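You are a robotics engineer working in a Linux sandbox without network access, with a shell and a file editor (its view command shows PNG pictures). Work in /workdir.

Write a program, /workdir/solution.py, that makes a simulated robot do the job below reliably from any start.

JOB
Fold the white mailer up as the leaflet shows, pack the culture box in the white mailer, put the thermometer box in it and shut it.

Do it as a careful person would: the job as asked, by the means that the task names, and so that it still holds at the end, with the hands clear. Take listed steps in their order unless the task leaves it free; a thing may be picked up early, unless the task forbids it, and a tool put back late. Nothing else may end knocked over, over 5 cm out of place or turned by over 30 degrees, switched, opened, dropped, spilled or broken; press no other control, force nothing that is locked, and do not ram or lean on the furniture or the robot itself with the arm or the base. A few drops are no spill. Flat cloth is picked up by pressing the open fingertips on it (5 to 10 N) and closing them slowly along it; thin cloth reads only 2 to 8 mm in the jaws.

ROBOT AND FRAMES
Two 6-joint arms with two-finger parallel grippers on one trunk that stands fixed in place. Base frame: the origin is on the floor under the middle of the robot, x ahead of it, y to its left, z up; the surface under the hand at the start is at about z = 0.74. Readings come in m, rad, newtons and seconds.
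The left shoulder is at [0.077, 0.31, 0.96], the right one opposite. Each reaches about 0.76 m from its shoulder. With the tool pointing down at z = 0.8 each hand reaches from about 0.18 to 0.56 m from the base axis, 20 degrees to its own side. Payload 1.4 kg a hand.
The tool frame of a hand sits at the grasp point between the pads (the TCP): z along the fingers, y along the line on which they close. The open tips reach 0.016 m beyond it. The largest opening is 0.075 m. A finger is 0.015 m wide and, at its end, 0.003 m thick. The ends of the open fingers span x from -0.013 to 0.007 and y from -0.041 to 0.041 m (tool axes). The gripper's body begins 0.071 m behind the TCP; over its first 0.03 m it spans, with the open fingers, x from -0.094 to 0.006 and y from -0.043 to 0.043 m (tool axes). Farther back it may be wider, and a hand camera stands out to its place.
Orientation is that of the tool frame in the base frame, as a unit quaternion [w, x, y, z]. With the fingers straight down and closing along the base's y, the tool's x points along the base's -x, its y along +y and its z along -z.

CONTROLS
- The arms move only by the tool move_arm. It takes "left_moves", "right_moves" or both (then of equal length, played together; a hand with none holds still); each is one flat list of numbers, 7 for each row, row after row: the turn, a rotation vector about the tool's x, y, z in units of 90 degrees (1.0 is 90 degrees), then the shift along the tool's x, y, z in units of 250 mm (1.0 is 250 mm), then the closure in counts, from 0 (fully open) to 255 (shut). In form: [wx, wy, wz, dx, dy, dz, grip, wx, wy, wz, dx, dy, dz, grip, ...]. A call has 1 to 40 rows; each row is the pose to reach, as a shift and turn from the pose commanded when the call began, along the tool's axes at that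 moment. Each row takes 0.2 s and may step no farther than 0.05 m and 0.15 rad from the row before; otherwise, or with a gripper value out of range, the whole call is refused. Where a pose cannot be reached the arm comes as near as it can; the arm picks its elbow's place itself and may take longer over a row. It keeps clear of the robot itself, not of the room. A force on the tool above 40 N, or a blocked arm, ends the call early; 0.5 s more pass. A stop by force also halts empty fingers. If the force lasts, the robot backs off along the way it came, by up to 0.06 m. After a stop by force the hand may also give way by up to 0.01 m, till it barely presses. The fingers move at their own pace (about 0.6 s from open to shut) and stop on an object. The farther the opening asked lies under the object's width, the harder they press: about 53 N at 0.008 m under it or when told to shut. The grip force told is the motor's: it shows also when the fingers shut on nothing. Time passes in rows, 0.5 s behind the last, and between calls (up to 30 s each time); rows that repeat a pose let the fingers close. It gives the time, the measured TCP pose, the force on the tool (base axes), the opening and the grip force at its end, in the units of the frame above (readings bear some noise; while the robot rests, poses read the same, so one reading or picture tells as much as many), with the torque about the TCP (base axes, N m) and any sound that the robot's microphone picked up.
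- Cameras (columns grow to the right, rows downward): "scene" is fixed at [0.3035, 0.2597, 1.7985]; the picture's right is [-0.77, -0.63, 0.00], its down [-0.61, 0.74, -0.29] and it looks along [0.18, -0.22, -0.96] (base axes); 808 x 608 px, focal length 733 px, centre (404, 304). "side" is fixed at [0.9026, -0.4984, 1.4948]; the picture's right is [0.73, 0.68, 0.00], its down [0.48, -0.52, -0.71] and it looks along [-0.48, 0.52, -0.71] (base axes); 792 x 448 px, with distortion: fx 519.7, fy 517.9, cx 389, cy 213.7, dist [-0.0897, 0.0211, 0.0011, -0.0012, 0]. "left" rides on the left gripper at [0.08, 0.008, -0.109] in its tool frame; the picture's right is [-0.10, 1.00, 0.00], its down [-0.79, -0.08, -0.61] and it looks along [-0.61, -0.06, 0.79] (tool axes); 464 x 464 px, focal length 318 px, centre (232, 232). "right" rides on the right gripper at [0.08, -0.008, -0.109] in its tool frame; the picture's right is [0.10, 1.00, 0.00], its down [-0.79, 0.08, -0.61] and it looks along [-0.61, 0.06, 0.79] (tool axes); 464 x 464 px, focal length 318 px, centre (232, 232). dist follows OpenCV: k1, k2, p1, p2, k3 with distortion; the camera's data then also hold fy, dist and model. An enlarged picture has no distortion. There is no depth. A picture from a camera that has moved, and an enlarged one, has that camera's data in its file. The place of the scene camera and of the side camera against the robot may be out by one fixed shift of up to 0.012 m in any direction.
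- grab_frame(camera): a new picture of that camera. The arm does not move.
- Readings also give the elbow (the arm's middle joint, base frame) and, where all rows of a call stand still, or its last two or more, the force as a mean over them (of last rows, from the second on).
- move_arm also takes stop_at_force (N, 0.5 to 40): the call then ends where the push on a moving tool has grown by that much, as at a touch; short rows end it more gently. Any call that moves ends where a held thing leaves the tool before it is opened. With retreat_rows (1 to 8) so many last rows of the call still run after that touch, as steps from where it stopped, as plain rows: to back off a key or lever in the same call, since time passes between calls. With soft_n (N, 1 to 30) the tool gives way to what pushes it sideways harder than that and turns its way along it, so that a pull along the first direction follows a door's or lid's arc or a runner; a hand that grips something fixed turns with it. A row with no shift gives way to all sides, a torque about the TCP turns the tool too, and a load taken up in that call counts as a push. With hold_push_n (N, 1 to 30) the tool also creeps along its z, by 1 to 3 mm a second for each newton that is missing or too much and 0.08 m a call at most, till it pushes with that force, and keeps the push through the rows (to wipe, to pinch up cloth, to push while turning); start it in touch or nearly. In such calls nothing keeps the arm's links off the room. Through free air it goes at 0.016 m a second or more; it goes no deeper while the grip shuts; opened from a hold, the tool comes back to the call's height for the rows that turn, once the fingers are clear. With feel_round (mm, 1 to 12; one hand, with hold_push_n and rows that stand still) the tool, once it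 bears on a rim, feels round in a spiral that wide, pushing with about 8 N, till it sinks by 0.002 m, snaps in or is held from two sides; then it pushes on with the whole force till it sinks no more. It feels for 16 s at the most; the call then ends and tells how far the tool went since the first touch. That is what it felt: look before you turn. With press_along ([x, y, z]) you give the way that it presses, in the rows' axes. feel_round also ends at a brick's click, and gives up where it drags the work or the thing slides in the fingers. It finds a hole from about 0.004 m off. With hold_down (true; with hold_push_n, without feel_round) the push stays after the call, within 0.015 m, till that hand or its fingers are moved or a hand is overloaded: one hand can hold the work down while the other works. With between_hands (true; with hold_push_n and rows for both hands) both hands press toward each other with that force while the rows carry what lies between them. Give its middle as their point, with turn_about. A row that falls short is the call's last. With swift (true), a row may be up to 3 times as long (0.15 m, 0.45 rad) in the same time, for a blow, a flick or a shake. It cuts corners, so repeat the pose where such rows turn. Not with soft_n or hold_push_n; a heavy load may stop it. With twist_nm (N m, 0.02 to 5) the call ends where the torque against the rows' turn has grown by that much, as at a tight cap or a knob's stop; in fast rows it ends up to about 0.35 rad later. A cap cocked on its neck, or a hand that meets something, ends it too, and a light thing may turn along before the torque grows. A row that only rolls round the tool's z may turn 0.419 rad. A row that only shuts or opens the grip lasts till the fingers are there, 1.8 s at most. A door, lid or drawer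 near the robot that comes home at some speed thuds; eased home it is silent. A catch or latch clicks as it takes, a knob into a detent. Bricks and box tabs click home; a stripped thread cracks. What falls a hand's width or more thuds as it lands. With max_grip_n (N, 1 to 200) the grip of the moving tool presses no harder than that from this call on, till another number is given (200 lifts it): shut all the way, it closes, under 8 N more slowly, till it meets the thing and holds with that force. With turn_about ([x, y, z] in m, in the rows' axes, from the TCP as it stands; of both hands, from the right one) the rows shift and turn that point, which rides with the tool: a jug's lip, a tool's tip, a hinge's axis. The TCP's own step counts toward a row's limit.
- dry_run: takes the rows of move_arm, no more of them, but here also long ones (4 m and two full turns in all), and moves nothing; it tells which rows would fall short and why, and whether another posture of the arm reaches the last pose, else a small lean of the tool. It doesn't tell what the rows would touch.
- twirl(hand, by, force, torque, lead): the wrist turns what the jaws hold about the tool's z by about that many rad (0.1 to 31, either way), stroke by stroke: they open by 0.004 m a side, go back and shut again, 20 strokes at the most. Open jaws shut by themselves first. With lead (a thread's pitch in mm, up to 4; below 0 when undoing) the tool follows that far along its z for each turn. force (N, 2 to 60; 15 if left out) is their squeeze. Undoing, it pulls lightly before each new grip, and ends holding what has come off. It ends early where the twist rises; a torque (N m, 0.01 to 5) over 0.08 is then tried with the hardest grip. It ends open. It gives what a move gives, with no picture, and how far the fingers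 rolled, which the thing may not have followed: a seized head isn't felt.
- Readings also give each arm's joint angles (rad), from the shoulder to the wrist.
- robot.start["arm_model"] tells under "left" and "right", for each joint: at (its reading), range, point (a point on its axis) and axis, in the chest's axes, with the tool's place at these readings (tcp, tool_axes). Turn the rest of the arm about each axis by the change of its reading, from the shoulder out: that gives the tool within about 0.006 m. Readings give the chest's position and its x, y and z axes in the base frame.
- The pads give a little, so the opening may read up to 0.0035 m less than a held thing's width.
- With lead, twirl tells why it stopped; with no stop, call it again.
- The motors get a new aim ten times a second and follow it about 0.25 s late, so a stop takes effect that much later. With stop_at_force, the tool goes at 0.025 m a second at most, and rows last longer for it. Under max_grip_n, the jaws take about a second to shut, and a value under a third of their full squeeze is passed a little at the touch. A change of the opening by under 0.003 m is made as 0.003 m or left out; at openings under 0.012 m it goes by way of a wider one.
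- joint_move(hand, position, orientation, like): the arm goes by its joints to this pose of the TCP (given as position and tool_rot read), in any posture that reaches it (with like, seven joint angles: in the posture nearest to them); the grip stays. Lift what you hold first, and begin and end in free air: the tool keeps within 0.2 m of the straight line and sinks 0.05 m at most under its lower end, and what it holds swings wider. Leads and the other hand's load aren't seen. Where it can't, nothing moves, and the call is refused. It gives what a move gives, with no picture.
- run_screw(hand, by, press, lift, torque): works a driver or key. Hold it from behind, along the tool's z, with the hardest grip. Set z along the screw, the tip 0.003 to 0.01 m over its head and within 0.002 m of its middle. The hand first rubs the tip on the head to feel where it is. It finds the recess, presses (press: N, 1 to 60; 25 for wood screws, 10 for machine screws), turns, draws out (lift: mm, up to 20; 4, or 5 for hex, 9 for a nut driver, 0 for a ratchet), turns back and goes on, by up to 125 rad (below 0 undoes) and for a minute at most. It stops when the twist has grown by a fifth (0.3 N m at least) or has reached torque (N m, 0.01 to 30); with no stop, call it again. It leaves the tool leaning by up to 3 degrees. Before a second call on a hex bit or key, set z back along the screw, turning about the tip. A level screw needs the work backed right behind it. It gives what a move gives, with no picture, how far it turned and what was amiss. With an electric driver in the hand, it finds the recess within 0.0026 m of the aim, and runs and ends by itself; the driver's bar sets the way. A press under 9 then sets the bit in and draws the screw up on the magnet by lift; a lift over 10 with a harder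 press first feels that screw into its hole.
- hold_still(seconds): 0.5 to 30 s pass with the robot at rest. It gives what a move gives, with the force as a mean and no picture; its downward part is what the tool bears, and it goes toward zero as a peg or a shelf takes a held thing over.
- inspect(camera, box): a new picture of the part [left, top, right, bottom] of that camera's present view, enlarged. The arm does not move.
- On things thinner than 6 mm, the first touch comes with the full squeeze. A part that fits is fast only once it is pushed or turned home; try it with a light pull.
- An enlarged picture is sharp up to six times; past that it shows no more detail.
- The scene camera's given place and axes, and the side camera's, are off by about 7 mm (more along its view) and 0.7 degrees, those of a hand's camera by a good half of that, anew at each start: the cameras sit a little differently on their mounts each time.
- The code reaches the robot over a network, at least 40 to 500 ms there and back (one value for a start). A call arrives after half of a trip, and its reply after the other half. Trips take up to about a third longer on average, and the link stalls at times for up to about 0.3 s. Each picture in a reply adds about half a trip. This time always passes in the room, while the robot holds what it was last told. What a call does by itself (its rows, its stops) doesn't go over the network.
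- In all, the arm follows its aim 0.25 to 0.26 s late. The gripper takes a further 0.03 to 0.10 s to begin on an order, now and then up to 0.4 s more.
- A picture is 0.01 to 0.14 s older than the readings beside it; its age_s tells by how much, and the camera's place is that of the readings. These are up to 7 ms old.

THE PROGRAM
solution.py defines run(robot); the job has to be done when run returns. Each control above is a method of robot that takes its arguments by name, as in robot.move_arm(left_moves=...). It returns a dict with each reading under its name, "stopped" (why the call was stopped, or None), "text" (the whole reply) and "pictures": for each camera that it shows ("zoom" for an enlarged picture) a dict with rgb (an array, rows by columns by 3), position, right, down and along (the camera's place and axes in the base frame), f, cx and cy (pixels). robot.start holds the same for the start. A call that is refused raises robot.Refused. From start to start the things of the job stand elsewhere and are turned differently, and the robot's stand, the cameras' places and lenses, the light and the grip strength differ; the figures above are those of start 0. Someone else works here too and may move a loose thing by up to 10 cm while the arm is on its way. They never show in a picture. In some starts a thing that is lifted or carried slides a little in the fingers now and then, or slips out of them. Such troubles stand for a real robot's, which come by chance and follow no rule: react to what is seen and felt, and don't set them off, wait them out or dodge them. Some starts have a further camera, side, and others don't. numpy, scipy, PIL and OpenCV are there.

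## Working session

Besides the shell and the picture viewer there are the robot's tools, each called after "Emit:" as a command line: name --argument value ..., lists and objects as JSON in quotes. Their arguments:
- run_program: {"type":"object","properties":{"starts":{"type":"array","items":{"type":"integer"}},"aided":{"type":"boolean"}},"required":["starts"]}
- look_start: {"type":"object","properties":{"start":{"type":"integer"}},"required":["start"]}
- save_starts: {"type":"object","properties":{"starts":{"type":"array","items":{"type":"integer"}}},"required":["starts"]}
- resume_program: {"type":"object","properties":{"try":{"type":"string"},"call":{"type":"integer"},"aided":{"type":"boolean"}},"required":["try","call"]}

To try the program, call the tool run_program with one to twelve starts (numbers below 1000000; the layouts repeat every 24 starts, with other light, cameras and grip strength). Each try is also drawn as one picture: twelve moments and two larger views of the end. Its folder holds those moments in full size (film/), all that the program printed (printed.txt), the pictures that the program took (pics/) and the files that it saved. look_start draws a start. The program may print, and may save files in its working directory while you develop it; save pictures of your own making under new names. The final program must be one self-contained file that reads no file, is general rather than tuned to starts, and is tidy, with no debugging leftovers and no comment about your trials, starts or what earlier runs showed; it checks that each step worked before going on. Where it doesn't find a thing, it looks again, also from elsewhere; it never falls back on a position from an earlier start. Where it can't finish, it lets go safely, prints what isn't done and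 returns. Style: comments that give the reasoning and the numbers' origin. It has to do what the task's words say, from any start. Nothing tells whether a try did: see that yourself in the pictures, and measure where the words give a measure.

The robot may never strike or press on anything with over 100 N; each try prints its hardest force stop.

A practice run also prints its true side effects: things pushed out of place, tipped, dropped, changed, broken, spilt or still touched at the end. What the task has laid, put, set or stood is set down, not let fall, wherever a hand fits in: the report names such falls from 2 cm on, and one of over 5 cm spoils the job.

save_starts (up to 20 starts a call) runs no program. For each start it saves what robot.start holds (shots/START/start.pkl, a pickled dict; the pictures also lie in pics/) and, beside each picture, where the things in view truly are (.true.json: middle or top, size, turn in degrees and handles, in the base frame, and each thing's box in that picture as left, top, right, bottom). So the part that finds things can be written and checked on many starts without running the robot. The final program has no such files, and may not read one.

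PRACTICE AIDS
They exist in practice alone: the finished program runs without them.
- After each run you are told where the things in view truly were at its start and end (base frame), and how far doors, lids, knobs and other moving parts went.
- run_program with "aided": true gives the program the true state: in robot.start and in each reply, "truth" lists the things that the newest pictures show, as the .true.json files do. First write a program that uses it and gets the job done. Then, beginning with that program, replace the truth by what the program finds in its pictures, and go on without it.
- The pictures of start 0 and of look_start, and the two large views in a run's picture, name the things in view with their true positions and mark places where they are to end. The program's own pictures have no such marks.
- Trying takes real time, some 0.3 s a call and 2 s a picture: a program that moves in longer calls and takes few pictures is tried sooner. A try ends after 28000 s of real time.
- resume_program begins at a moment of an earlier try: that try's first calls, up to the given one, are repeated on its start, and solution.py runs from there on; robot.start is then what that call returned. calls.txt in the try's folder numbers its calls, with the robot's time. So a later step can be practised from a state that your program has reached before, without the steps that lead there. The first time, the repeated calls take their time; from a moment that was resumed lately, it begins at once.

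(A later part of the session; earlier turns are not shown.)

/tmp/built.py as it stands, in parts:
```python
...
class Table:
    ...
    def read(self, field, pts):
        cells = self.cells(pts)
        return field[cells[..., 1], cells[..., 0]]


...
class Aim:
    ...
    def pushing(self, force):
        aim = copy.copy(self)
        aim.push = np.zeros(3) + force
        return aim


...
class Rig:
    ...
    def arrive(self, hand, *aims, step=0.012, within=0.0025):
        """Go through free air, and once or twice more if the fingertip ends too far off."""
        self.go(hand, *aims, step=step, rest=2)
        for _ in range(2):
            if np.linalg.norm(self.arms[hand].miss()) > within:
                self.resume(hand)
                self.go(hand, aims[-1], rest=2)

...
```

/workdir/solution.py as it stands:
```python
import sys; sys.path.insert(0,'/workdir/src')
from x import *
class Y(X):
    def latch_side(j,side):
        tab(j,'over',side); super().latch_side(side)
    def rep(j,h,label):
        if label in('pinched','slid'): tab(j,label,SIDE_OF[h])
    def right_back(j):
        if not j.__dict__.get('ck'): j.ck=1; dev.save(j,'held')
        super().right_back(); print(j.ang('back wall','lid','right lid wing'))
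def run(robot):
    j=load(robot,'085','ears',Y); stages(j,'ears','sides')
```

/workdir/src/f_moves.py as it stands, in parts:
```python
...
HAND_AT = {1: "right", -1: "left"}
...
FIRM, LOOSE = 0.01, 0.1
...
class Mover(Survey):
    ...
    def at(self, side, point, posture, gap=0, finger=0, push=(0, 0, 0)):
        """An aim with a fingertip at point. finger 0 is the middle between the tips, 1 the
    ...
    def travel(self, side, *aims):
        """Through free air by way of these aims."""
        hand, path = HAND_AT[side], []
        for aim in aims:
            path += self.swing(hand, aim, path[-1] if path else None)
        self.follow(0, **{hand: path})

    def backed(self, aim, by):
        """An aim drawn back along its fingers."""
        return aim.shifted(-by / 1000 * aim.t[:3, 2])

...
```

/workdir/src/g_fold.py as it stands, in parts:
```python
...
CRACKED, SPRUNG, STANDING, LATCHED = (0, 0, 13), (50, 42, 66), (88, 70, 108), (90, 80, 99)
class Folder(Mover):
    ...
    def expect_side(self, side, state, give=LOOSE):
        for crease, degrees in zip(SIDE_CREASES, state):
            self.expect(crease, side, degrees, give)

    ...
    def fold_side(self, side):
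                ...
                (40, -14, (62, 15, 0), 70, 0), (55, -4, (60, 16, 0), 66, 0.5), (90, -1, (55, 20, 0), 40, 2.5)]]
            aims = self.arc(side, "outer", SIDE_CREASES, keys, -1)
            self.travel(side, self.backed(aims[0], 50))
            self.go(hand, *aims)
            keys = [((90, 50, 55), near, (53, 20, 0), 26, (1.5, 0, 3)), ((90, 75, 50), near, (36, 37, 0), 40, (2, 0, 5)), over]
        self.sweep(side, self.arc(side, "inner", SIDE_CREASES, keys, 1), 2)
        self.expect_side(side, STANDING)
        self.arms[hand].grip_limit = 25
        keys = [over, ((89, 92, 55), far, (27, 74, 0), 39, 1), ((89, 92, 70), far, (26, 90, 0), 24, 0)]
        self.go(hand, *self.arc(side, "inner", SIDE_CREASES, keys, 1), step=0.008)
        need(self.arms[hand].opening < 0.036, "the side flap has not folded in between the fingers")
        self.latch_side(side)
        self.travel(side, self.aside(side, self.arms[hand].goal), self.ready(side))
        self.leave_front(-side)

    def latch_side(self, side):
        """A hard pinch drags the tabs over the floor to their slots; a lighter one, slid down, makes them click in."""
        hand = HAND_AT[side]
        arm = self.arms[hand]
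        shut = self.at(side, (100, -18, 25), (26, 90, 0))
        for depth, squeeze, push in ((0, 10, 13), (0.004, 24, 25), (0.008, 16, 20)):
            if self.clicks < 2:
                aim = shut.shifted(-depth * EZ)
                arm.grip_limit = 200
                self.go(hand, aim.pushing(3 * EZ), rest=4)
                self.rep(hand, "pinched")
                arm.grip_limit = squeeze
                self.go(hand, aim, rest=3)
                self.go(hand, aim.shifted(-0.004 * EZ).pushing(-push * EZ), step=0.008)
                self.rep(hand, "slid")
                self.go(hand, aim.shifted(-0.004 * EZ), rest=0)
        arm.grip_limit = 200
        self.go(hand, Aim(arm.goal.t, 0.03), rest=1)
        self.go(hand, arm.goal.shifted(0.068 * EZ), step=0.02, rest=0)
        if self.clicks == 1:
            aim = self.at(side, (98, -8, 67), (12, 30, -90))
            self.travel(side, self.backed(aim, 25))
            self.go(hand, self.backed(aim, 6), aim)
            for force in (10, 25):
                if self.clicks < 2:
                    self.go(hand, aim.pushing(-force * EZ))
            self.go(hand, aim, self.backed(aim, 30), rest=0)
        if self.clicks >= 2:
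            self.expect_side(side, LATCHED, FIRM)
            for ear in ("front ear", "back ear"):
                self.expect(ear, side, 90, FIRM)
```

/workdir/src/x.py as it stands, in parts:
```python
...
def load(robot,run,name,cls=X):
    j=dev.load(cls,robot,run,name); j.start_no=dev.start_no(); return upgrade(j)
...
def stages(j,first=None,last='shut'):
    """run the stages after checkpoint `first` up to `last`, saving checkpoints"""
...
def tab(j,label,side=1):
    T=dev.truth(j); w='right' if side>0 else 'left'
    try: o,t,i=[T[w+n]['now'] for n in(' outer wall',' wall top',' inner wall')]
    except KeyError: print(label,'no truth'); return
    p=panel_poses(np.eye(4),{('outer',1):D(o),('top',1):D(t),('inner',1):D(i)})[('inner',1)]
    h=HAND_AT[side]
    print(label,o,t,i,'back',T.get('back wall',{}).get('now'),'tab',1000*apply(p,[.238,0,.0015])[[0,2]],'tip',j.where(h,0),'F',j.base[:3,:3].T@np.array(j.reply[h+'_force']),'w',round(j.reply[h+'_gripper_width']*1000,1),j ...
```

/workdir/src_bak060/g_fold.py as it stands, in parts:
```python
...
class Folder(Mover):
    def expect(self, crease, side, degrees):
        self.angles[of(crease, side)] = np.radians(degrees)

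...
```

```bash
cd /workdir && cat runs/086*/printed.txt | cut -c1-220; cat mkdev.sh; cat src/dev.py
```

```text
look 1 | 0.92 moved 3,0,0.2 iR=12 feR=89
checkpoint held call 391 t 771.6
bw=86.9 l=-0.8 rlw=? @0.381,-0.002,-89
over 89.1 98.2 62.1 back 89.6 tab [74.8  2.8] tip [ 93.3 -14.1  28.6] F [ 2.2 -1.2  2.6] w 23.6 1.5 clicks 0
pinched 90.4 75.9 93.3 back 89.5 tab [84.6  2.2] tip [ 95.3 -14.4  28.6] F [ 1.3  0.4 -1.9] w 16.0 46.0 clicks 0
slid 90.0 75.7 94.0 back 89.5 tab [85.2  2.2] tip [ 96.  -15.4  26.6] F [ 2.6 -2.7 22.3] w 16.0 13.2 clicks 0
pinched 89.7 78.3 102.0 back 88.3 tab [97.1  0.9] tip [ 98.9 -13.6  26.9] F [-0.5 -1.9  7.6] w 8.7 55.1 clicks 0
call 426 TEXT ['heard: click, click']
slid 89.8 81.1 99.3 back 88.3 tab [97.1  0.6] tip [104.4 -19.9  18.3] F [ 3.2 -5.3 35.4] w 9.1 25.8 clicks 2
look 2 | 0.87 moved -0,1,0.2 front=90 back=88 wR=-1
look 3 | 0.87 moved -3,0,-0.1 iL=12
over 89.1 98.3 61.4 back None tab [74.1  3. ] tip [-93.1 -13.9  29.2] F [-1.6 -1.3  1.6] w 23.9 2.0 clicks 0
pinched 89.9 79.5 88.2 back None tab [82.9  2.2] tip [-95.7 -14.8  29. ] F [-0.8  0.4  0.3] w 16.7 45.8 clicks 0
slid 89.5 79.6 88.6 back None tab [83.4  2.3] tip [-96.6 -17.5  25.3] F [-1.5 -2.5 23.3] w 17.1 12.8 clicks 0
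pinched 90.4 73.8 96.8 back None tab [86.2  2.1] tip [-95.7 -14.4  27.9] F [-6.7 -6.1 14.6] w 14.8 55.4 clicks 0
slid 89.8 75.9 104.3 back 88.4 tab [97.   1.2] tip [-103.8  -20.4    1.3] F [ 1.  -1.6 23.5] w 9.1 19.9 clicks 0
pinched 89.8 76.5 103.8 back 88.4 tab [97.1  1.1] tip [-98.4 -14.7   6.3] F [ 0.   1.8 -1.6] w 8.7 54.8 clicks 0
slid 89.8 76.4 103.9 back 88.4 tab [97.1  1.1] tip [-102.2  -18.5    2.4] F [ 1.1  1.  19.7] w 8.7 18.5 clicks 0
look 4 | 0.83 moved -0,0,-0.1 oL=90 tL=63(79!) iL=105(100!)
call 500 TEXT ['heard: click, click']
over 89.6 79.9 99.4 back None tab [95.9  0.7] tip [-94.2 -17.4  25.7] F [-2.  -1.9  0.7] w 24.7 0.0 clicks 2
look 5 | 0.83 moved -0,1,-0.4 
checkpoint sides call 516 t 990.4
#!/bin/bash
# mkdev.sh                 -> whole chain ; mkdev.sh RUN CK [LAST] -> resume
if [ -z "$1" ] || [ "$1" = - ]; then body="stages(fresh(robot),None,'${2:-shut}')"; else body="stages(load(robot,'$1','$2'),'$2','${3:-shut}')"; fi
printf "import sys; sys.path.insert(0,'/workdir/src')\nfrom x import *\ndef run(robot):\n    $body\n" > /workdir/solution.py
"""Development harness: counts calls, checkpoints, truth logging, labelled snapshots."""
import pickle, os, glob, re, numpy as np, cv2
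np.set_printoptions(precision=1,suppress=True,linewidth=200)
class Proxy:
    def __init__(s,robot,n=0): s._r=robot; s.n=n; s.start=robot.start; s.Refused=robot.Refused; s.last=robot.start; s.npic=0; s.recent=[]
    def __getattr__(s,k):
        f=getattr(s._r,k)
        def call(**a):
            s.n+=1; r=f(**a); s.last=r; s.recent=s.recent[-3:]+[r]
            if r.get('stopped'): print('call',s.n,'STOPPED',r['stopped'])
            extra=[l for l in r['text'].split('\n') if not re.match(r'(t:|stops so far|stopped in|(left|right) joints allow|(left|right)_[a-z_ ]+:|chest|taken|[\d.]+ times)',l)]
            if extra: print('call',s.n,'TEXT',extra)
            return r
        return call
def save(job,name):
    r=job.robot; d={k:v for k,v in job.__dict__.items() if k not in('robot','reply')}
    pickle.dump((r.n,d),open(f'ck_{name}.pkl','wb')); print('checkpoint',name,'call',r.n,'t',job.reply['t'])
def load(cls,robot,run,name):
    n,d=pickle.load(open(glob.glob(f'/workdir/runs/{run}*start{start_no()}/ck_{name}.pkl')[0],'rb'))
    job=cls.__new__(cls); job.__dict__.update(d); job.robot=Proxy(robot,n); job.reply=robot.start
    return job
def truth(job):
    return {t['name'].replace('white mailer','').strip():t for t in job.robot.last.get('truth',[]) or []}
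def angles(job,label=''):
    T=truth(job); m=T.get('')
    print(label,'|',(m['centre'],m['yaw'],m['tilt']) if m else None,' '.join(f"{''.join(w[0] for w in n.split())+('k' if n=='tuck flap' else '')}={t['now']:.0f}" for n,t in sorted(T.items()) if 'now' in t and abs(t['now'])>0.6))
def snap(job,label,centre=None,r=0.2,cams=('side',)):
    from c_see import Picture, apply, box_corners
    c=job.base[:3,3]+[0,0,0.04] if centre is None else np.array(centre)
    for cam in cams:
        if cam in('left','right'): im=job.robot.grab_frame(camera=cam)['pictures'][cam]['rgb']
        else:
            if cam=='side': d=pickle.load(open(f"/workdir/shots/{job.start_no}/start.pkl",'rb'))['pictures']['side']; p=Picture(d)
            else: p=job.scene
            u=p.project(c); k=r*p.f/np.linalg.norm(p.pose[:3,3]-c); h,w=p.hidden.shape
            b=[max(0,u[0]-k),max(0,u[1]-k*h/w),min(w,u[0]+k),min(h,u[1]+k*h/w)]
            im=job.robot.inspect(camera=cam,box=[int(v) for v in b])['pictures']['zoom']['rgb']
        im=im[...,::-1].copy(); cv2.putText(im,label,(8,30),0,1,(0,255,255),2)
        job.robot.npic+=1; cv2.imwrite(f'snap_{job.robot.npic:03d}.jpg',im)
    angles(job,label)
def start_no(): return int(re.search(r'start(\d+)',os.getcwd()).group(1))
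def pack(p):
    import copy; q=copy.copy(p); q.rgb=cv2.imencode('.png',p.rgb)[1]; q.hidden=cv2.imencode('.png',p.hidden)[1]; q.blue=None; return q
def unpack(q):
    q.rgb=cv2.imdecode(q.rgb,-1); q.hidden=cv2.imdecode(q.hidden,-1); q.blue=cv2.GaussianBlur(q.rgb[...,2].astype(np.float32),(0,0),.7); return q
```

```bash
cd /workdir && cat tools/sub.py tools/k1.py; ls /tmp/*.py | head -30; cat src/k_push.py src/i_plan.py
```

```text
def sub(path,old,new):
    path='/workdir/src/'+path+'.py'; s=open(path).read(); assert s.count(old)==1,(path,old,s.count(old)); open(path,'w').write(s.replace(old,new))
import sys; sys.path.insert(0,'/workdir/src'); sys.path.insert(0,'/workdir')
from plan import *
j=fake(.385); j.raise_front(); j.flush('front'); j.lift_lid(); j.raise_back(); j.flush('back'); j.angles.update(ang(fe=-40,be=-15)); j.fold_ears(1); j.fold_ears(-1); j.flush('ears'); 
for s in (1,-1): j.fold_side(s); j.expect_side(s,LATCHED,FIRM); j.flush('side')
j.fold_tuck(); j.flush('tuck'); j.fold_wing(1); j.fold_wing(-1); j.flush('wings'); j.shut_lid(); j.flush('lid')
L=np.concatenate(j.low)*1000
for y in range(-160,320,40):
    m=(L[:,1]>=y)&(L[:,1]<y+40)
    if m.any(): print(y,L[m,0].min().round(),L[m,0].max().round(),end=' | ')
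print(j.rows)
/tmp/b1.py
/tmp/b2.py
/tmp/b3.py
/tmp/built.py
/tmp/e1.py
/tmp/e2.py
/tmp/e3.py
/tmp/e4.py
/tmp/h_lid_055.py
/tmp/k1.py
/tmp/k2.py
/tmp/k3.py
/tmp/k4.py
/tmp/k5.py
/tmp/k6.py
/tmp/k7.py
/tmp/k8.py
/tmp/l1.py
/tmp/lag.py
/tmp/ld.py
/tmp/o1.py
/tmp/p1.py
/tmp/p10.py
/tmp/p11.py
/tmp/p12.py
/tmp/p13.py
/tmp/p14.py
/tmp/p15.py
/tmp/p2.py
/tmp/p3.py
from j_pack import *


# With the floor's middle here, the front folds clear the trunk and the far ones are within reach.
BEST_X = 0.385


def squared(x):
    """The mailer's pose straight before the robot."""
    return pose(turn(EZ, -np.pi / 2), on_table(x))


class Arranger(Packer):
    """Lays the work out: the blank square before the robot with its lid away from it, the boxes beside it."""

    def __init__(self, robot):
        super().__init__(robot)
        self.table = self.goal = None

    def map_table(self):
        views = [(self.scene_picture(), self.white["scene"])]
        for hand, name in zip(HANDS, SIZES):
            views.append((self.overview(hand), self.white[hand]))
            if not self.spot(name, views[-1][0], hand):
                self.find_box(name, hand)
            self.park(*HANDS)
        self.table = Table(views, panel_corners(self.base, {}) + [corners_of(*box) for box in self.boxes.items()])
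        # While the lid lies flat, the leaflet may keep the blank short of its best place.
        self.goal = max([0.345] + [x for x in BEST_X - np.arange(0, 0.04, 0.005)
                                   if self.table.read(self.table.room, on_table(x - 1j * SPARSE_RIM)).min() > 0.017])

    def laid_out(self, slack=1.0):
        return in_place(flat(self.base[:3, 3]), flat(self.base[:3, 0]), self.goal, slack)

    def pushes(self, boxes):
        """Pushes that keep clear of the leaflet and of these boxes."""
        room = self.table.distances(1 - self.table.drawn([corners_of(name, self.boxes[name]) for name in boxes]))
        return plan_pushes(self.table, np.minimum(room, self.table.room), flat(self.base[:3, 3]), flat(self.base[:3, 0]), self.goal)

    def swept(self):
        """Points that the blank's rim passes on the shortest way to its place."""
        pts = [self.goal - 1j * SPARSE_RIM]
        for _, k, j, place, heading in [] if self.laid_out() else self.pushes([]):
            pts.append((place + heading * (PUSH_PLACE[k, :j + 1, None] + PUSH_HEADING[k, :j + 1, None] * SPARSE_RIM)).ravel())
        return np.concatenate(pts)

    def suits(self, name, t, swept, spare):
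        """Whether a box at t would be out of the way, and could be packed from there, with spare (m) left over."""
        hand = self.hand_for(name)
        rim = flat(apply(t, box_corners(np.linspace(-0.5, 0.5, 5), (-0.5, 0.5), (0,)) * SIZES[name]))
        end = self.beside(name, SIDE_OF[hand], 0, squared(BEST_X))
        # While they fold, the hands come down to the boxes' height 0.28 m to the side, and 0.36 m at the side flaps.
        clear = not len(swept) or (np.abs(rim[:, None] - swept).min() > 0.04 + spare and np.all(
            np.abs(rim.imag) - spare > np.where(np.abs(rim.real - BEST_X) < 0.065 + spare, 0.37, 0.295)))
        return (clear and self.table.read(self.table.inset, on_table(rim)).min() > 0.014 + spare
                and self.best_grip(name, hand, t, end, PACKING_GRIPS[name])[0] > 0.07 + 6 * spare)

    def better_place(self, name, swept):
        """The nearest place that suits a box; None if it lies at one, or if there is none."""
        hand, box = self.hand_for(name), self.boxes[name]
        if self.suits(name, box, swept, 0):
            return None
        # The camera is to face the robot there, more or less.
        spots = [pose(turn(EZ, np.pi + SIDE[hand] * yaw), [x, y * SIDE[hand], box[2, 3]])
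                 for x in np.arange(0.26, 0.53, 0.02) for y in np.arange(0.34, 0.52, 0.02) for yaw in (-0.5, 0, 0.5, 1)]
        spots.sort(key=lambda t: apart(t, box)[0] - 0.5 * abs(t[1, 3]))
        return next((t for spare in (0.013, 0.005) for t in spots if self.suits(name, t, swept, spare)), None)

    def push_blank(self):
        """Plan the pushes anew and make the first of them."""
        plan = self.pushes(self.boxes)
        need(plan, "there is no room to push the blank")
        hand, k, j, place, heading = plan[0]
        arm = self.arms[hand]
        aims = self.poking(hand, on_table(place + heading * np.r_[PUSH_START[k], PUSH_TIP[k, :j + 1]]))
        self.follow(0, **{hand: self.flight(hand, aims[0].shifted(0.05 * EZ))})
        self.arrive(hand, aims[0].shifted(0.008 * EZ), step=0.016)
        # The edge is 3 mm high, so the tip slides on the table, with 3 N; its drag is made up for as it shows.
        self.go(hand, aims[0], aims[0].pushing(-3 * EZ), step=0.003)
        path, drag = through(aims[0], aims[1:], 0.01), 2.5
        steps = [(b, unit(b.tip() - a.tip())) for a, b in zip([aims[0]] + path, path)]

        def slide(part):
            self.follow(**{hand: [aim.pushing(drag * way - 3 * EZ) for aim, way in part]})
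            return np.clip(drag + 0.5 * arm.shortfall() @ part[-1][1], 0, 5)

        for i in range(0, len(steps), 6):
            drag = slide(steps[i:i + 6])
        for _ in range(2):
            if arm.miss() @ steps[-1][1] > 0.004:
                drag = slide(steps[-1:])
        self.resume(hand)
        self.go(hand, arm.goal.shifted(0.05 * EZ - 0.008 * steps[-1][1]), step=0.02, rest=0)
        self.park(hand)
        self.expected = (place + heading * PUSH_PLACE[k, j], heading * PUSH_HEADING[k, j], len(plan), hand, k, TRAVELS[j])

    def drag_mailer(self):
        """Once the front wall is up, it is the handle by which the mailer is brought back to its place."""
        side = 1 if self.base[1, 3] < 0 else -1
        self.hold_front(side, 0)
        start, aims = self.base, []
        for s in np.linspace(0, 1, 9):
            self.base = blend(start, squared(self.goal), s)
            aims.append(self.on_front(side))
        self.go(HAND_AT[side], *aims, step=0.008, rest=2)
        self.leave_front(side)
from h_lid import *

# ------------------------------------------------ pushing the blank into place
# The flat blank cannot be gripped, and a finger pressed on it slips; so it is pushed by its edges.
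# It slides slowly, so a push f at r from its centroid moves it along f and turns it by r x f / RHO^2.
# Poses on the table are complex numbers here: a place and a heading of length 1.
CENTROID, RHO = 0.07j, 0.17
TRAVELS = np.array([3, 6, 10, 15, 22, 32, 45, 62, 82, 105, 130, 160, 195]) / 1000
# A fingertip is about 5 mm in radius, and is set down this far off the edge.
TIP_RADIUS, RUN_UP = 0.005, 0.012
SHOULDERS = {hand: 0.06 + 0.3j * SIDE[hand] for hand in HANDS}


def flat(pts):
    return pts[..., 0] + 1j * pts[..., 1]


def on_table(z):
    return np.stack([np.real(z), np.imag(z), np.full(np.shape(z), TABLE)], -1)


def make_pushes():
    """All pushes, in the frame of the blank before them: where the fingertip is set down and, for
    each of TRAVELS, the blank's place and heading, and the tip's place and way."""
    # Straight pieces of the outline with room for a finger: (x, y in mm, outward normal in degrees).
    edges = [(28, -124.7, -90), (75, -124.7, -90), (118, -121.5, -87), (157.9, -92, 0), (190, -58, -87), (220, -56.6, -87),
             (238, -32.4, 0), (234.9, 0, 0), (238, 32.4, 0), (220, 56.6, 87), (190, 58, 87), (157.9, 92, 0),
             (139, 166.5, -32), (146.5, 199, 0), (125, 226.8, 70), (87.6, 266, 0), (45, 302, 90)]
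    edges += [(-x, y, 180 - a) for x, y, a in edges]
    # Friction on the edge holds up to 26 degrees off its normal; half of that is left for errors.
    x, y, a, slant = np.array([(*edge, slant) for edge in edges for slant in (-13, 0, 13)]).T[..., None]
    normal = np.exp(1j * np.radians(a))
    touch, force = (x + 1j * y) / 1000, -normal * np.exp(1j * np.radians(slant))
    spin = (np.conj(touch - CENTROID) * force).imag / RHO ** 2 + 1e-6
    way = force + 1j * spin * (touch - CENTROID)
    heading = np.exp(1j * spin * TRAVELS / np.abs(way))
    place = (CENTROID + 1j * force / spin) * (1 - heading)
    tip = touch + TIP_RADIUS * normal
    return tip + RUN_UP * normal, place, heading, place + heading * tip, heading * way / np.abs(way)


PUSH_START, PUSH_PLACE, PUSH_HEADING, PUSH_TIP, PUSH_WAY = make_pushes()
SPARSE_RIM = flat(blank_outline(0.045)[0])
SPARSE_RIM = SPARSE_RIM[(np.abs(SPARSE_RIM.real) > 0.135) | (np.abs(SPARSE_RIM.imag - 0.06) > 0.16)]


def in_place(place, heading, goal, slack=1.0):
    """Whether the mailer lies where the folds have room: within 11 mm along x, 22 mm across and 5 degrees."""
    off = place - goal
    return np.max(np.abs([off.real / 0.011, off.imag / 0.022, np.angle(1j * heading) / 0.087]), 0) < slack


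def plan_pushes(table, room, place, heading, goal, width=120):
    """Beam search for the fewest pushes that bring the blank to goal with its lid straight ahead.
    room is the map of distances to obstacles. Each push is (hand, number, travel's number, place, heading)."""
    def clearance(places, headings):
        rim = places[..., None] + headings[..., None] * SPARSE_RIM
        # The robot's stand begins behind x = 0.08.
        return np.minimum(table.read(room, on_table(rim)), rim.real - 0.08).min(-1)

    wanted = min(0.025, *clearance(np.array([place, goal]), np.array([heading, -1j]))) - 0.003
    places, headings, plans, nearest = np.array([place]), np.array([heading]), [[]], (np.inf, [])
    for _ in range(7):
        p, h = places[:, None, None], headings[:, None, None]
        tips, ways = p + h * np.concatenate([PUSH_START, PUSH_TIP], 1), h * np.concatenate([PUSH_WAY[:, :1], PUSH_WAY], 1)
        pts = on_table(tips)
        free = (table.read(table.inset, pts) > 0.015) & (table.read(room, pts) > 0.04) & (tips.real > 0.21)
        radii = []
        for shoulder in SHOULDERS.values():
            # Far out the fingers have to slant outwards; pushed that way, their tip would dig in.
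            r = np.abs(tips - shoulder)
            outwards = (ways * np.conj(tips - shoulder)).real / r
            radii.append(np.maximum.accumulate(np.where((r > 0.19) & (r < np.where(outwards > 0.3, 0.47, 0.57)), r, np.inf), 2))
        free = np.logical_and.accumulate(free & np.isfinite(np.min(radii, 0)), 2)[..., 1:]
        after, turned = p + h * PUSH_PLACE, h * PUSH_HEADING
        free[free] = (clearance(after[free], turned[free]) > wanted) & (
            table.read(table.inset, on_table(after[free] + turned[free] * CENTROID)) > 0.07)
        found = np.argwhere(np.logical_and.accumulate(free, 2))
        if not len(found):
            break
        after, turned = after[tuple(found.T)], turned[tuple(found.T)]
        off, angle = after - goal + CENTROID * (turned + 1j), np.angle(1j * turned)
        distance = np.hypot(np.abs(off), 1.3 * RHO * angle)
        # Of poses that are much alike only the best goes on, so that detours get their turn.
        grain = 2.0 ** np.round(np.log2(0.004 + distance / 8))
        cells = np.round(np.c_[off.real, off.imag, RHO * angle] / grain[:, None]) @ [1, 1e3, 1e6] + grain
        order = np.argsort(distance)
        order = order[np.sort(np.unique(cells[order], return_index=True)[1])[:width]]
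        plans = [plans[i] + [(HANDS[int(radii[1][i, k, j + 1] < radii[0][i, k, j + 1])], k, j, places[i], headings[i])]
                 for i, k, j in found[order]]
        places, headings = after[order], turned[order]
        done = np.flatnonzero(in_place(places, headings, goal, 0.45))
        if len(done):
            return plans[done[0]]
        nearest = min(nearest, (distance.min() + 0.003 * len(plans[0]), plans[0]), key=lambda c: c[0])
    return nearest[1]
```

```bash
cd /workdir && cat > /tmp/e1.py <<'EOF'
import sys; sys.path.insert(0,'/tmp'); from sub import sub
s=open('/workdir/src/g_fold.py').read()
a=s.index('    def latch_side'); 
s=s[:a]+'''    def latch_side(self, side):
        """A hard pinch drags the tabs over the floor to their slots. It has to be low: higher up, the
        pads' friction locks the inner wall. A lighter pinch, slid down, then makes the tabs click in."""
        hand = HAND_AT[side]
        arm = self.arms[hand]
        for z in (12, 9, 7):
            aim = self.at(side, (100, -16, z), (24, 90, 0))
            arm.grip_limit = 200
            self.go(hand, aim.pushing(3 * EZ), rest=4)
            self.rep(hand, "pinched")
            # With the tabs over their slots, the two walls read 8.7 mm between the fingers.
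            over_slots = arm.opening < 0.0105
            if self.clicks < 2:
                arm.grip_limit = 14
                self.go(hand, aim, rest=3)
                self.go(hand, aim.pushing(-17 * EZ), step=0.008)
                self.rep(hand, "slid")
                self.go(hand, aim, rest=0)
            if over_slots or self.clicks >= 2:
                break
        arm.grip_limit = 200
        self.go(hand, Aim(arm.goal.t, 0.03), rest=1)
        self.go(hand, self.at(side, (100, -16, 90), (24, 90, 0), 30), step=0.02, rest=0)
        if over_slots and self.clicks < 2:
            self.press_top(side)
        if self.clicks >= 2:
            self.expect_side(side, LATCHED, FIRM)
            for ear in ("front ear", "back ear"):
                self.expect(ear, side, 90, FIRM)

    def press_top(self, side):
        """Tabs that stand in their slots go home under a push on the wall top's inner edge."""
        hand, aim = HAND_AT[side], self.at(side, (97.5, -8, 67), (12, 50, -90))
        self.travel(side, self.backed(aim, 25))
        self.arrive(hand, self.backed(aim, 6))
        for force in (10, 24):
            if self.clicks < 2:
                self.go(hand, aim, aim.pushing(-force * EZ), step=0.008, rest=2)
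                self.rep(hand, "pressed")
        self.go(hand, aim, self.backed(aim, 30), rest=0)
'''
open('/workdir/src/g_fold.py','w').write(s)
sub('g_fold','''        keys = [over, ((89, 92, 55), far, (27, 74, 0), 39, 1), ((89, 92, 70), far, (26, 90, 0), 24, 0)]''',
'''        keys = [over, ((89, 92, 55), far, (27, 74, 0), 39, 1), ((89, 94, 66), (227, -16, -1), (24, 90, 0), 29, 0)]''')
EOF
python /tmp/e1.py; python /tmp/k1.py 2>&1 | cut -c1-420
```

```text
-- raise_front43 
-- front 
-- lift_lid80 
-- back r:wing+=-5(f+2 raise_back108 back34)
-- ears l:front=-5(f-1 hold_front31 ); r:front=5(f+1 fold_ear129 feR163); r:front ear+=-0(f+1 fold_ear129 beR110); l:front ear-=-0(f-1 fold_ear129 beL110)
-- fold_side179 r:wing+=4(f+2 crack221 ); r:front ear+=-2(f+3 crack224 ); r:back ear+=1(f+2 crack224 )
-- side r:wing+=-7(f+1 right_back155 back88 wR-3); r:outer+=-6(f-1 latch_side223 ); r:top+=-2(f-1 latch_side223 ); r:back ear+=5(f-1 latch_side223 ); r:front ear+=-5(f-1 latch_side223 )
-- fold_side179 l:front ear-=-2(f-3 crack224 ); l:back ear-=2(f-2 crack224 )
-- side l:outer-=-6(f+1 latch_side223 ); l:top-=-2(f+1 latch_side223 ); l:back ear-=5(f+1 latch_side223 ); l:front ear-=-5(f+1 latch_side223 )
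-- tuck l:wing-=-6(f+2 fold_tuck13 ); r:tuck=-2(f-1 fold_tuck24 tuck-22); l:lid=4(f+1 fold_tuck31 )
-- wings r:wing+=-9(f-2 fold_wing46 ); r:lid=-5(f-1 fold_wing46 ); l:wing-=-9(f+2 fold_wing46 ); l:lid=-5(f+1 fold_wing46 )
-- tuck in r:tuck=0(f-1 shut_lid81 )
-- lid 
-160 42.0 87.0 | -120 -157.0 191.0 | -80 -273.0 159.0 | -40 -345.0 361.0 | 0 -323.0 357.0 | 40 -177.0 176.0 | 80 -174.0 250.0 | 120 -244.0 248.0 | 160 53.0 236.0 | 200 48.0 227.0 | 3398
```

```bash
cd /workdir && cat > solution.py <<'EOF'
import sys; sys.path.insert(0,'/workdir/src')
from x import *
class Y(X):
    def latch_side(j,side):
        tab(j,'over',side); super().latch_side(side)
    def rep(j,h,label):
        if label in('pinched','slid'): tab(j,label,SIDE_OF[h])
        elif label not in('holding','rolled'): super().rep(h,label)
    def hold_front(j,*a):
        if j.__dict__.pop('ck',0): return
        super().hold_front(*a)
def run(robot):
    j=load(robot,'086','held',Y); stages(j,'ears','shut')
EOF
```

```text
(no output)
```

Emit:
resume_program --try "086_start4" --call 391 --aided true

```text
start 4: the program ran to its end; ended at 1340 s after 309 calls; force stops 0; side effects: none; picture: runs/087_start4/film.png
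truly, at the start (base frame, m): white mailer middle [0.393, -0.146, 0.741], turned -117.0 degrees; culture box middle [0.284, 0.206, 0.749], turned 45.0 degrees; white mailer inside top [0.397, -0.148, 0.743], turned -117.0 degrees; thermometer box middle [0.409, -0.464, 0.749], turned 26.0 degrees; white mailer right inner wall middle [0.299, -0.327, 0.741], turned to 0.0 degrees (shut 90.0, open 0.0); white mailer right wall top middle [0.315, -0.297, 0.741], turned to 0.0 degrees (shut 90.0, open 0.0); white mailer right back ear middle [0.416, -0.301, 0.741], turned to 0.0 degrees (shut 90.0, open 0.0); white mailer right outer wall middle [0.331, -0.266, 0.741], turned to 0.0 degrees (shut 90.0, open 0.0); white mailer left front ear middle [0.371, 0.009, 0.741], turned to -0.0 degrees (shut 90.0, open 0.0); white mailer right lid wing middle [0.505, -0.334, 0.741], turned to 0.0 degrees (shut 90.0, open 0.0); white mailer front wall middle [0.311, -0.103, 0.741], turned to 0.0 degrees (shut 90.0, open 0.0); white mailer right front ear middle [0.253, -0.217, 0.741], turned to -0.0 degrees (shut 90.0, open 0.0); white mailer left outer wall middle [0.456, -0.026, 0.741], turned to 0.0 degrees (shut 90.0, open 0.0); white mailer back wall middle [0.476, -0.189, 0.741], turned to -0.0 degrees (shut 90.0, open 0.0); white mailer left wall top middle [0.472, 0.005, 0.741], turned to 0.0 degrees (shut 90.0, open 0.0); white mailer left inner wall middle [0.487, 0.035, 0.741], turned to 0.0 degrees (shut 90.0, open 0.0)
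truly, at the end (base frame, m): white mailer middle [0.386, -0.003, 0.741], turned -91.0 degrees; culture box middle [0.409, 0.035, 0.752], turned -89.0 degrees; white mailer inside top [0.39, -0.003, 0.743], turned -91.0 degrees; thermometer box middle [0.367, -0.016, 0.752], turned 91.0 degrees
truly, parts that move: white mailer right inner wall turns from 90 (shut) to 0 (open) degrees: 0 at the start, 0 to 108.7 on the way, 97.6 at the end; white mailer right wall top turns from 90 (shut) to 0 (open) degrees: 0 at the start, 0 to 98.3 on the way, 81.7 at the end; white mailer right back ear turns from 90 (shut) to 0 (open) degrees: 0 at the start, 0 to 92.5 on the way, 89.6 at the end; white mailer right outer wall turns from 90 (shut) to 0 (open) degrees: 0 at the start, -0.1 to 90.5 on the way, 89.6 at the end; white mailer left front ear turns from 90 (shut) to 0 (open) degrees: -0 at the start, -0 to 91.2 on the way, 89.5 at the end; white mailer right lid wing turns from 90 (shut) to 0 (open) degrees: 0 at the start, -11.8 to 172 on the way, 93.4 at the end; white mailer front wall turns from 90 (shut) to 0 (open) degrees: 0 at the start, 0 to 91.8 on the way, 89.3 at the end; white mailer right front ear turns from 90 (shut) to 0 (open) degrees: -0 at the start, -0 to 91.4 on the way, 89.5 at the end
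click']
pressed r [ 97.9 -10.   66.8] miss [ 0.4 -2.  -0.2] F [ 0.5 -0.  13.3] w 0.0 42.6
look 1 | 0.87 moved -1,1,0.5 front=90 back=87 wR=-2
look 2 | 0.87 moved -3,0,-0.1 iL=13
over 90.0 98.7 58.9 back 91.0 tab [71.9  3.4] tip [-89.6 -11.4  19.7] F [-2.4 -2.2  3.4] w 28.9 1.5 clicks 0
pinched 90.0 69.5 110.6 back None tab [97.1  1.8] tip [-98.8 -11.2  20.7] F [3.2 0.8 2.3] w 8.4 54.8 clicks 0
slid 89.8 74.8 105.4 back None tab [97.1  1.3] tip [-100.   -14.3   16.7] F [ 0.8 -0.  18.9] w 9.1 17.4 clicks 0
call 482 TEXT ['heard: click, click']
pressed l [-99.1 -10.1  65.9] miss [-1.6 -2.1 -1.1] F [ 0.6 -0.3 14. ] w 0.0 42.2
look 3 | 0.82 moved 1,1,-0.5 back=90
checkpoint sides call 490 t 951.1
  box 4 cultu left 304 1.00 at 0.362,0.423,-180 M[-422.9  -19.4]
gripped l [-424.8  -21.     7.2] miss [-1.9 -1.6 -0.8] F [1.4 0.3 0.4] w 50.9 11.7
  box 5 cultu held 172 1.00 slid [-2.2  0.4  1.1] tilt 0
  box 6 cultu held 172 1.00 slid [0.1 0.1 0.1] tilt 0
  box 7 cultu held 104 0.96 slid [-2.5 -0.1 -0.7] tilt -1
set down l [-38.3  18.8  17.2] miss [-3.7 -6.1 -2.5] F [-0.  -0.5  7.1] w 50.9 12.5
  box 8 cultu left 204 0.98 at 0.408,0.034,90 M[-34.2  22.3]
look 9 | 0.82 moved 0,0,-0.1 
checkpoint cult call 516 t 1001.5
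  box 10 therm right 372 1.00 at 0.493,-0.500,28 M[500.6 101.9]
gripped r [511.7  74.2   4.9] miss [-2.7 -1.  -3.1] F [-0.6  0.3  0.7] w 31.2 13.4
  box 11 therm held 168 0.91 slid [-2.7 -1.  -0.9] tilt -2
  box 12 therm held 184 1.00 slid [-0.4  0.1  3.1] tilt 3
  box 13 therm held 120 1.00 slid [-12.5   1.2   1.7] tilt -4
set down r [ 44.6 -25.2  10.3] miss [-0.8 -1.1  4.7] F [-0.3 -0.9  7.9] w 31.2 12.7
  box 14 therm right 288 0.97 at 0.363,-0.008,92 M[  7.5 -23.1]
look 15 | 0.80 moved -2,-2,-0.7 
checkpoint therm call 541 t 1051.1
call 560 STOPPED stopped in row 3 (right hand): the held thing left the tool; the commanded pose is now the measured one
look 16 | 0.76 moved 2,9,0.9 tuck=49
look 17 | 0.81 moved 2,3,-0.4 front=91 tuck=70
look 18 | 0.81 moved 0,1,0.1 back=91 lid=-3 wR=92
look 19 | 0.81 moved 3,5,-0.8 
look 20 | 0.80 moved -1,2,-0.4 wL=92
checkpoint flaps call 667 t 1275.7
tuck in | ([0.386, -0.002, 0.741], -91.0, 0) fw=91 lbe=91 lfe=90 liw=98 llw=93 low=90 lwt=82 l=69 rfe=90 rlw=93 rwt=82 tfk=122
     r [ -2.9 -16.1  97.4] miss [2.1 4.8 1.7] F [ 1.3 -1.3  2.5] w 38.8 1.6
pressed r [  4.1 -48.   63.6] miss [ 9.1 -6.3 -0.6] F [ 2.2 -1.7 19.9] w 74.5 0.0
look 22 | 0.87 moved 1,-1,0.1 front=90 lid=90 tuck=90
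checkpoint shut call 700 t 1340.0
```

View /workdir/runs/087_start4/film.png

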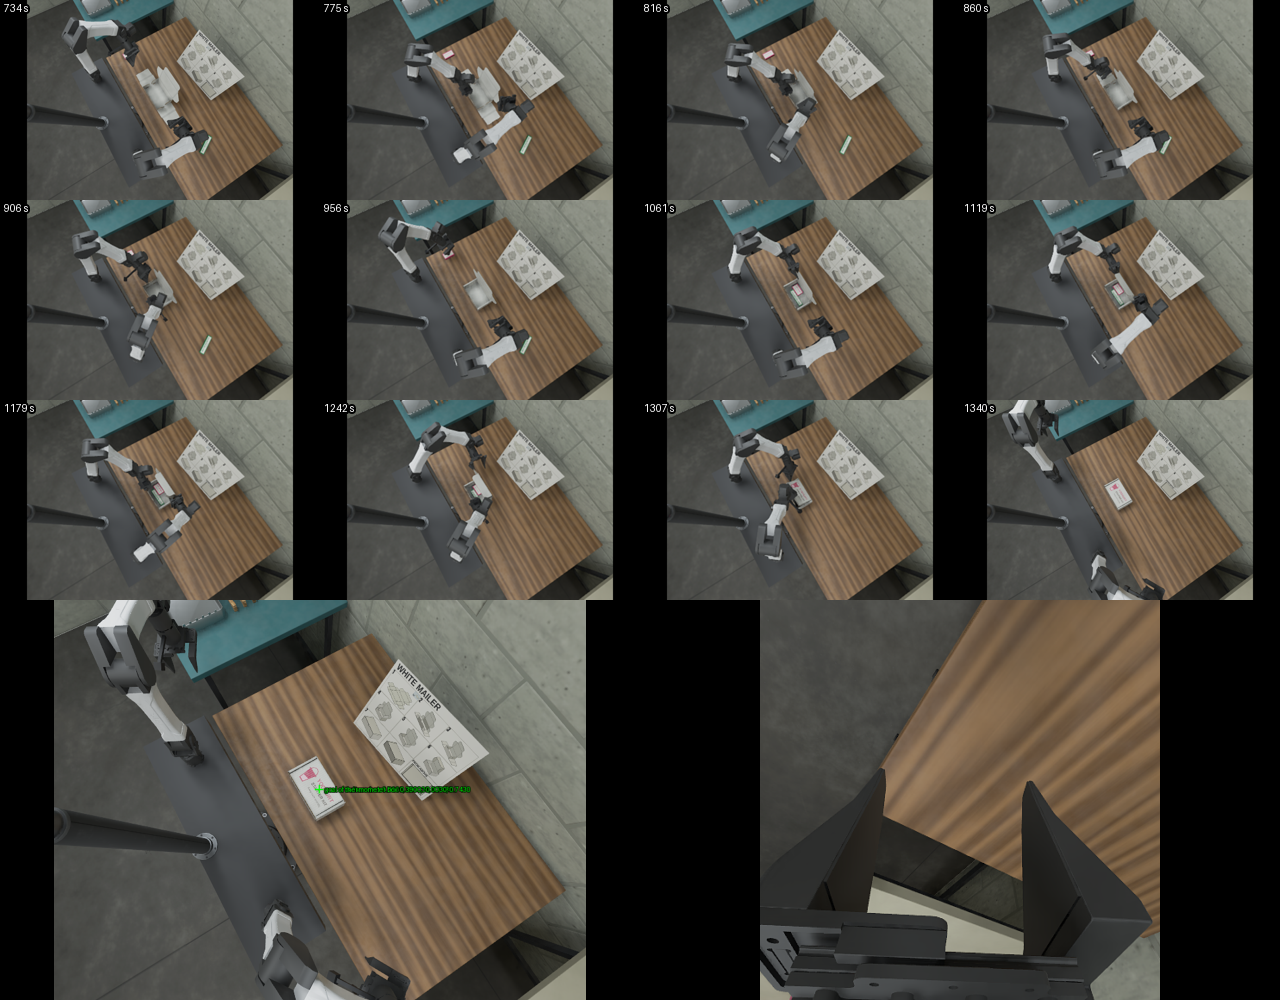

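```bash
cd /workdir && head -12 runs/087*/printed.txt | cut -c1-200; ls runs/087*/; mkdir -p bak && cp -r src bak/src_087
```

```text
over 89.0 98.3 59.9 back 88.5 tab [72.6  3.7] tip [ 90.  -11.1  19.5] F [ 3.4 -3.   2.9] w 29.3 1.1 clicks 0
pinched 90.0 71.4 108.7 back 87.6 tab [97.1  1.6] tip [ 99.  -10.5  19.1] F [-0.9  1.7 -0.1] w 8.4 55.3 clicks 0
slid 89.8 77.6 102.6 back 87.6 tab [97.  1.] tip [100.7 -12.5  17.1] F [-1.3  0.3 17. ] w 9.1 18.1 clicks 0
call 428 TEXT ['heard: click, click']
pressed r [ 97.9 -10.   66.8] miss [ 0.4 -2.  -0.2] F [ 0.5 -0.  13.3] w 0.0 42.6
look 1 | 0.87 moved -1,1,0.5 front=90 back=87 wR=-2
look 2 | 0.87 moved -3,0,-0.1 iL=13
over 90.0 98.7 58.9 back 91.0 tab [71.9  3.4] tip [-89.6 -11.4  19.7] F [-2.4 -2.2  3.4] w 28.9 1.5 clicks 0
pinched 90.0 69.5 110.6 back None tab [97.1  1.8] tip [-98.8 -11.2  20.7] F [3.2 0.8 2.3] w 8.4 54.8 clicks 0
slid 89.8 74.8 105.4 back None tab [97.1  1.3] tip [-100.   -14.3   16.7] F [ 0.8 -0.  18.9] w 9.1 17.4 clicks 0
call 482 TEXT ['heard: click, click']
pressed l [-99.1 -10.1  65.9] miss [-1.6 -2.1 -1.1] F [ 0.6 -0.3 14. ] w 0.0 42.2
box_004.jpg
box_005.jpg
box_006.jpg
box_007.jpg
box_008.jpg
box_010.jpg
box_011.jpg
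box_012.jpg
box_013.jpg
box_014.jpg
calls.txt
ck_cult.pkl
ck_flaps.pkl
ck_shut.pkl
ck_sides.pkl
ck_therm.pkl
film
film.png
look_001.jpg
look_001.pkl
look_002.jpg
look_002.pkl
look_003.jpg
look_003.pkl
look_009.jpg
look_009.pkl
look_015.jpg
look_015.pkl
look_016.jpg
look_016.pkl
look_017.jpg
look_017.pkl
look_018.jpg
look_018.pkl
look_019.jpg
look_019.pkl
look_020.jpg
look_020.pkl
look_022.jpg
look_022.pkl
pics
printed.txt
snap_021.jpg
solution.py
```

```bash
cd /workdir && ./mkdev.sh && python - <<'EOF'
import sys; sys.path.insert(0,'/tmp'); from sub import sub
sub('x',"    def rep(j,h,label,y=None): j.fake or j.quiet or print","    def rep(j,h,label,y=None): j.fake or j.quiet or label in('holding',) or print")
EOF
```

```text
(no output)
```

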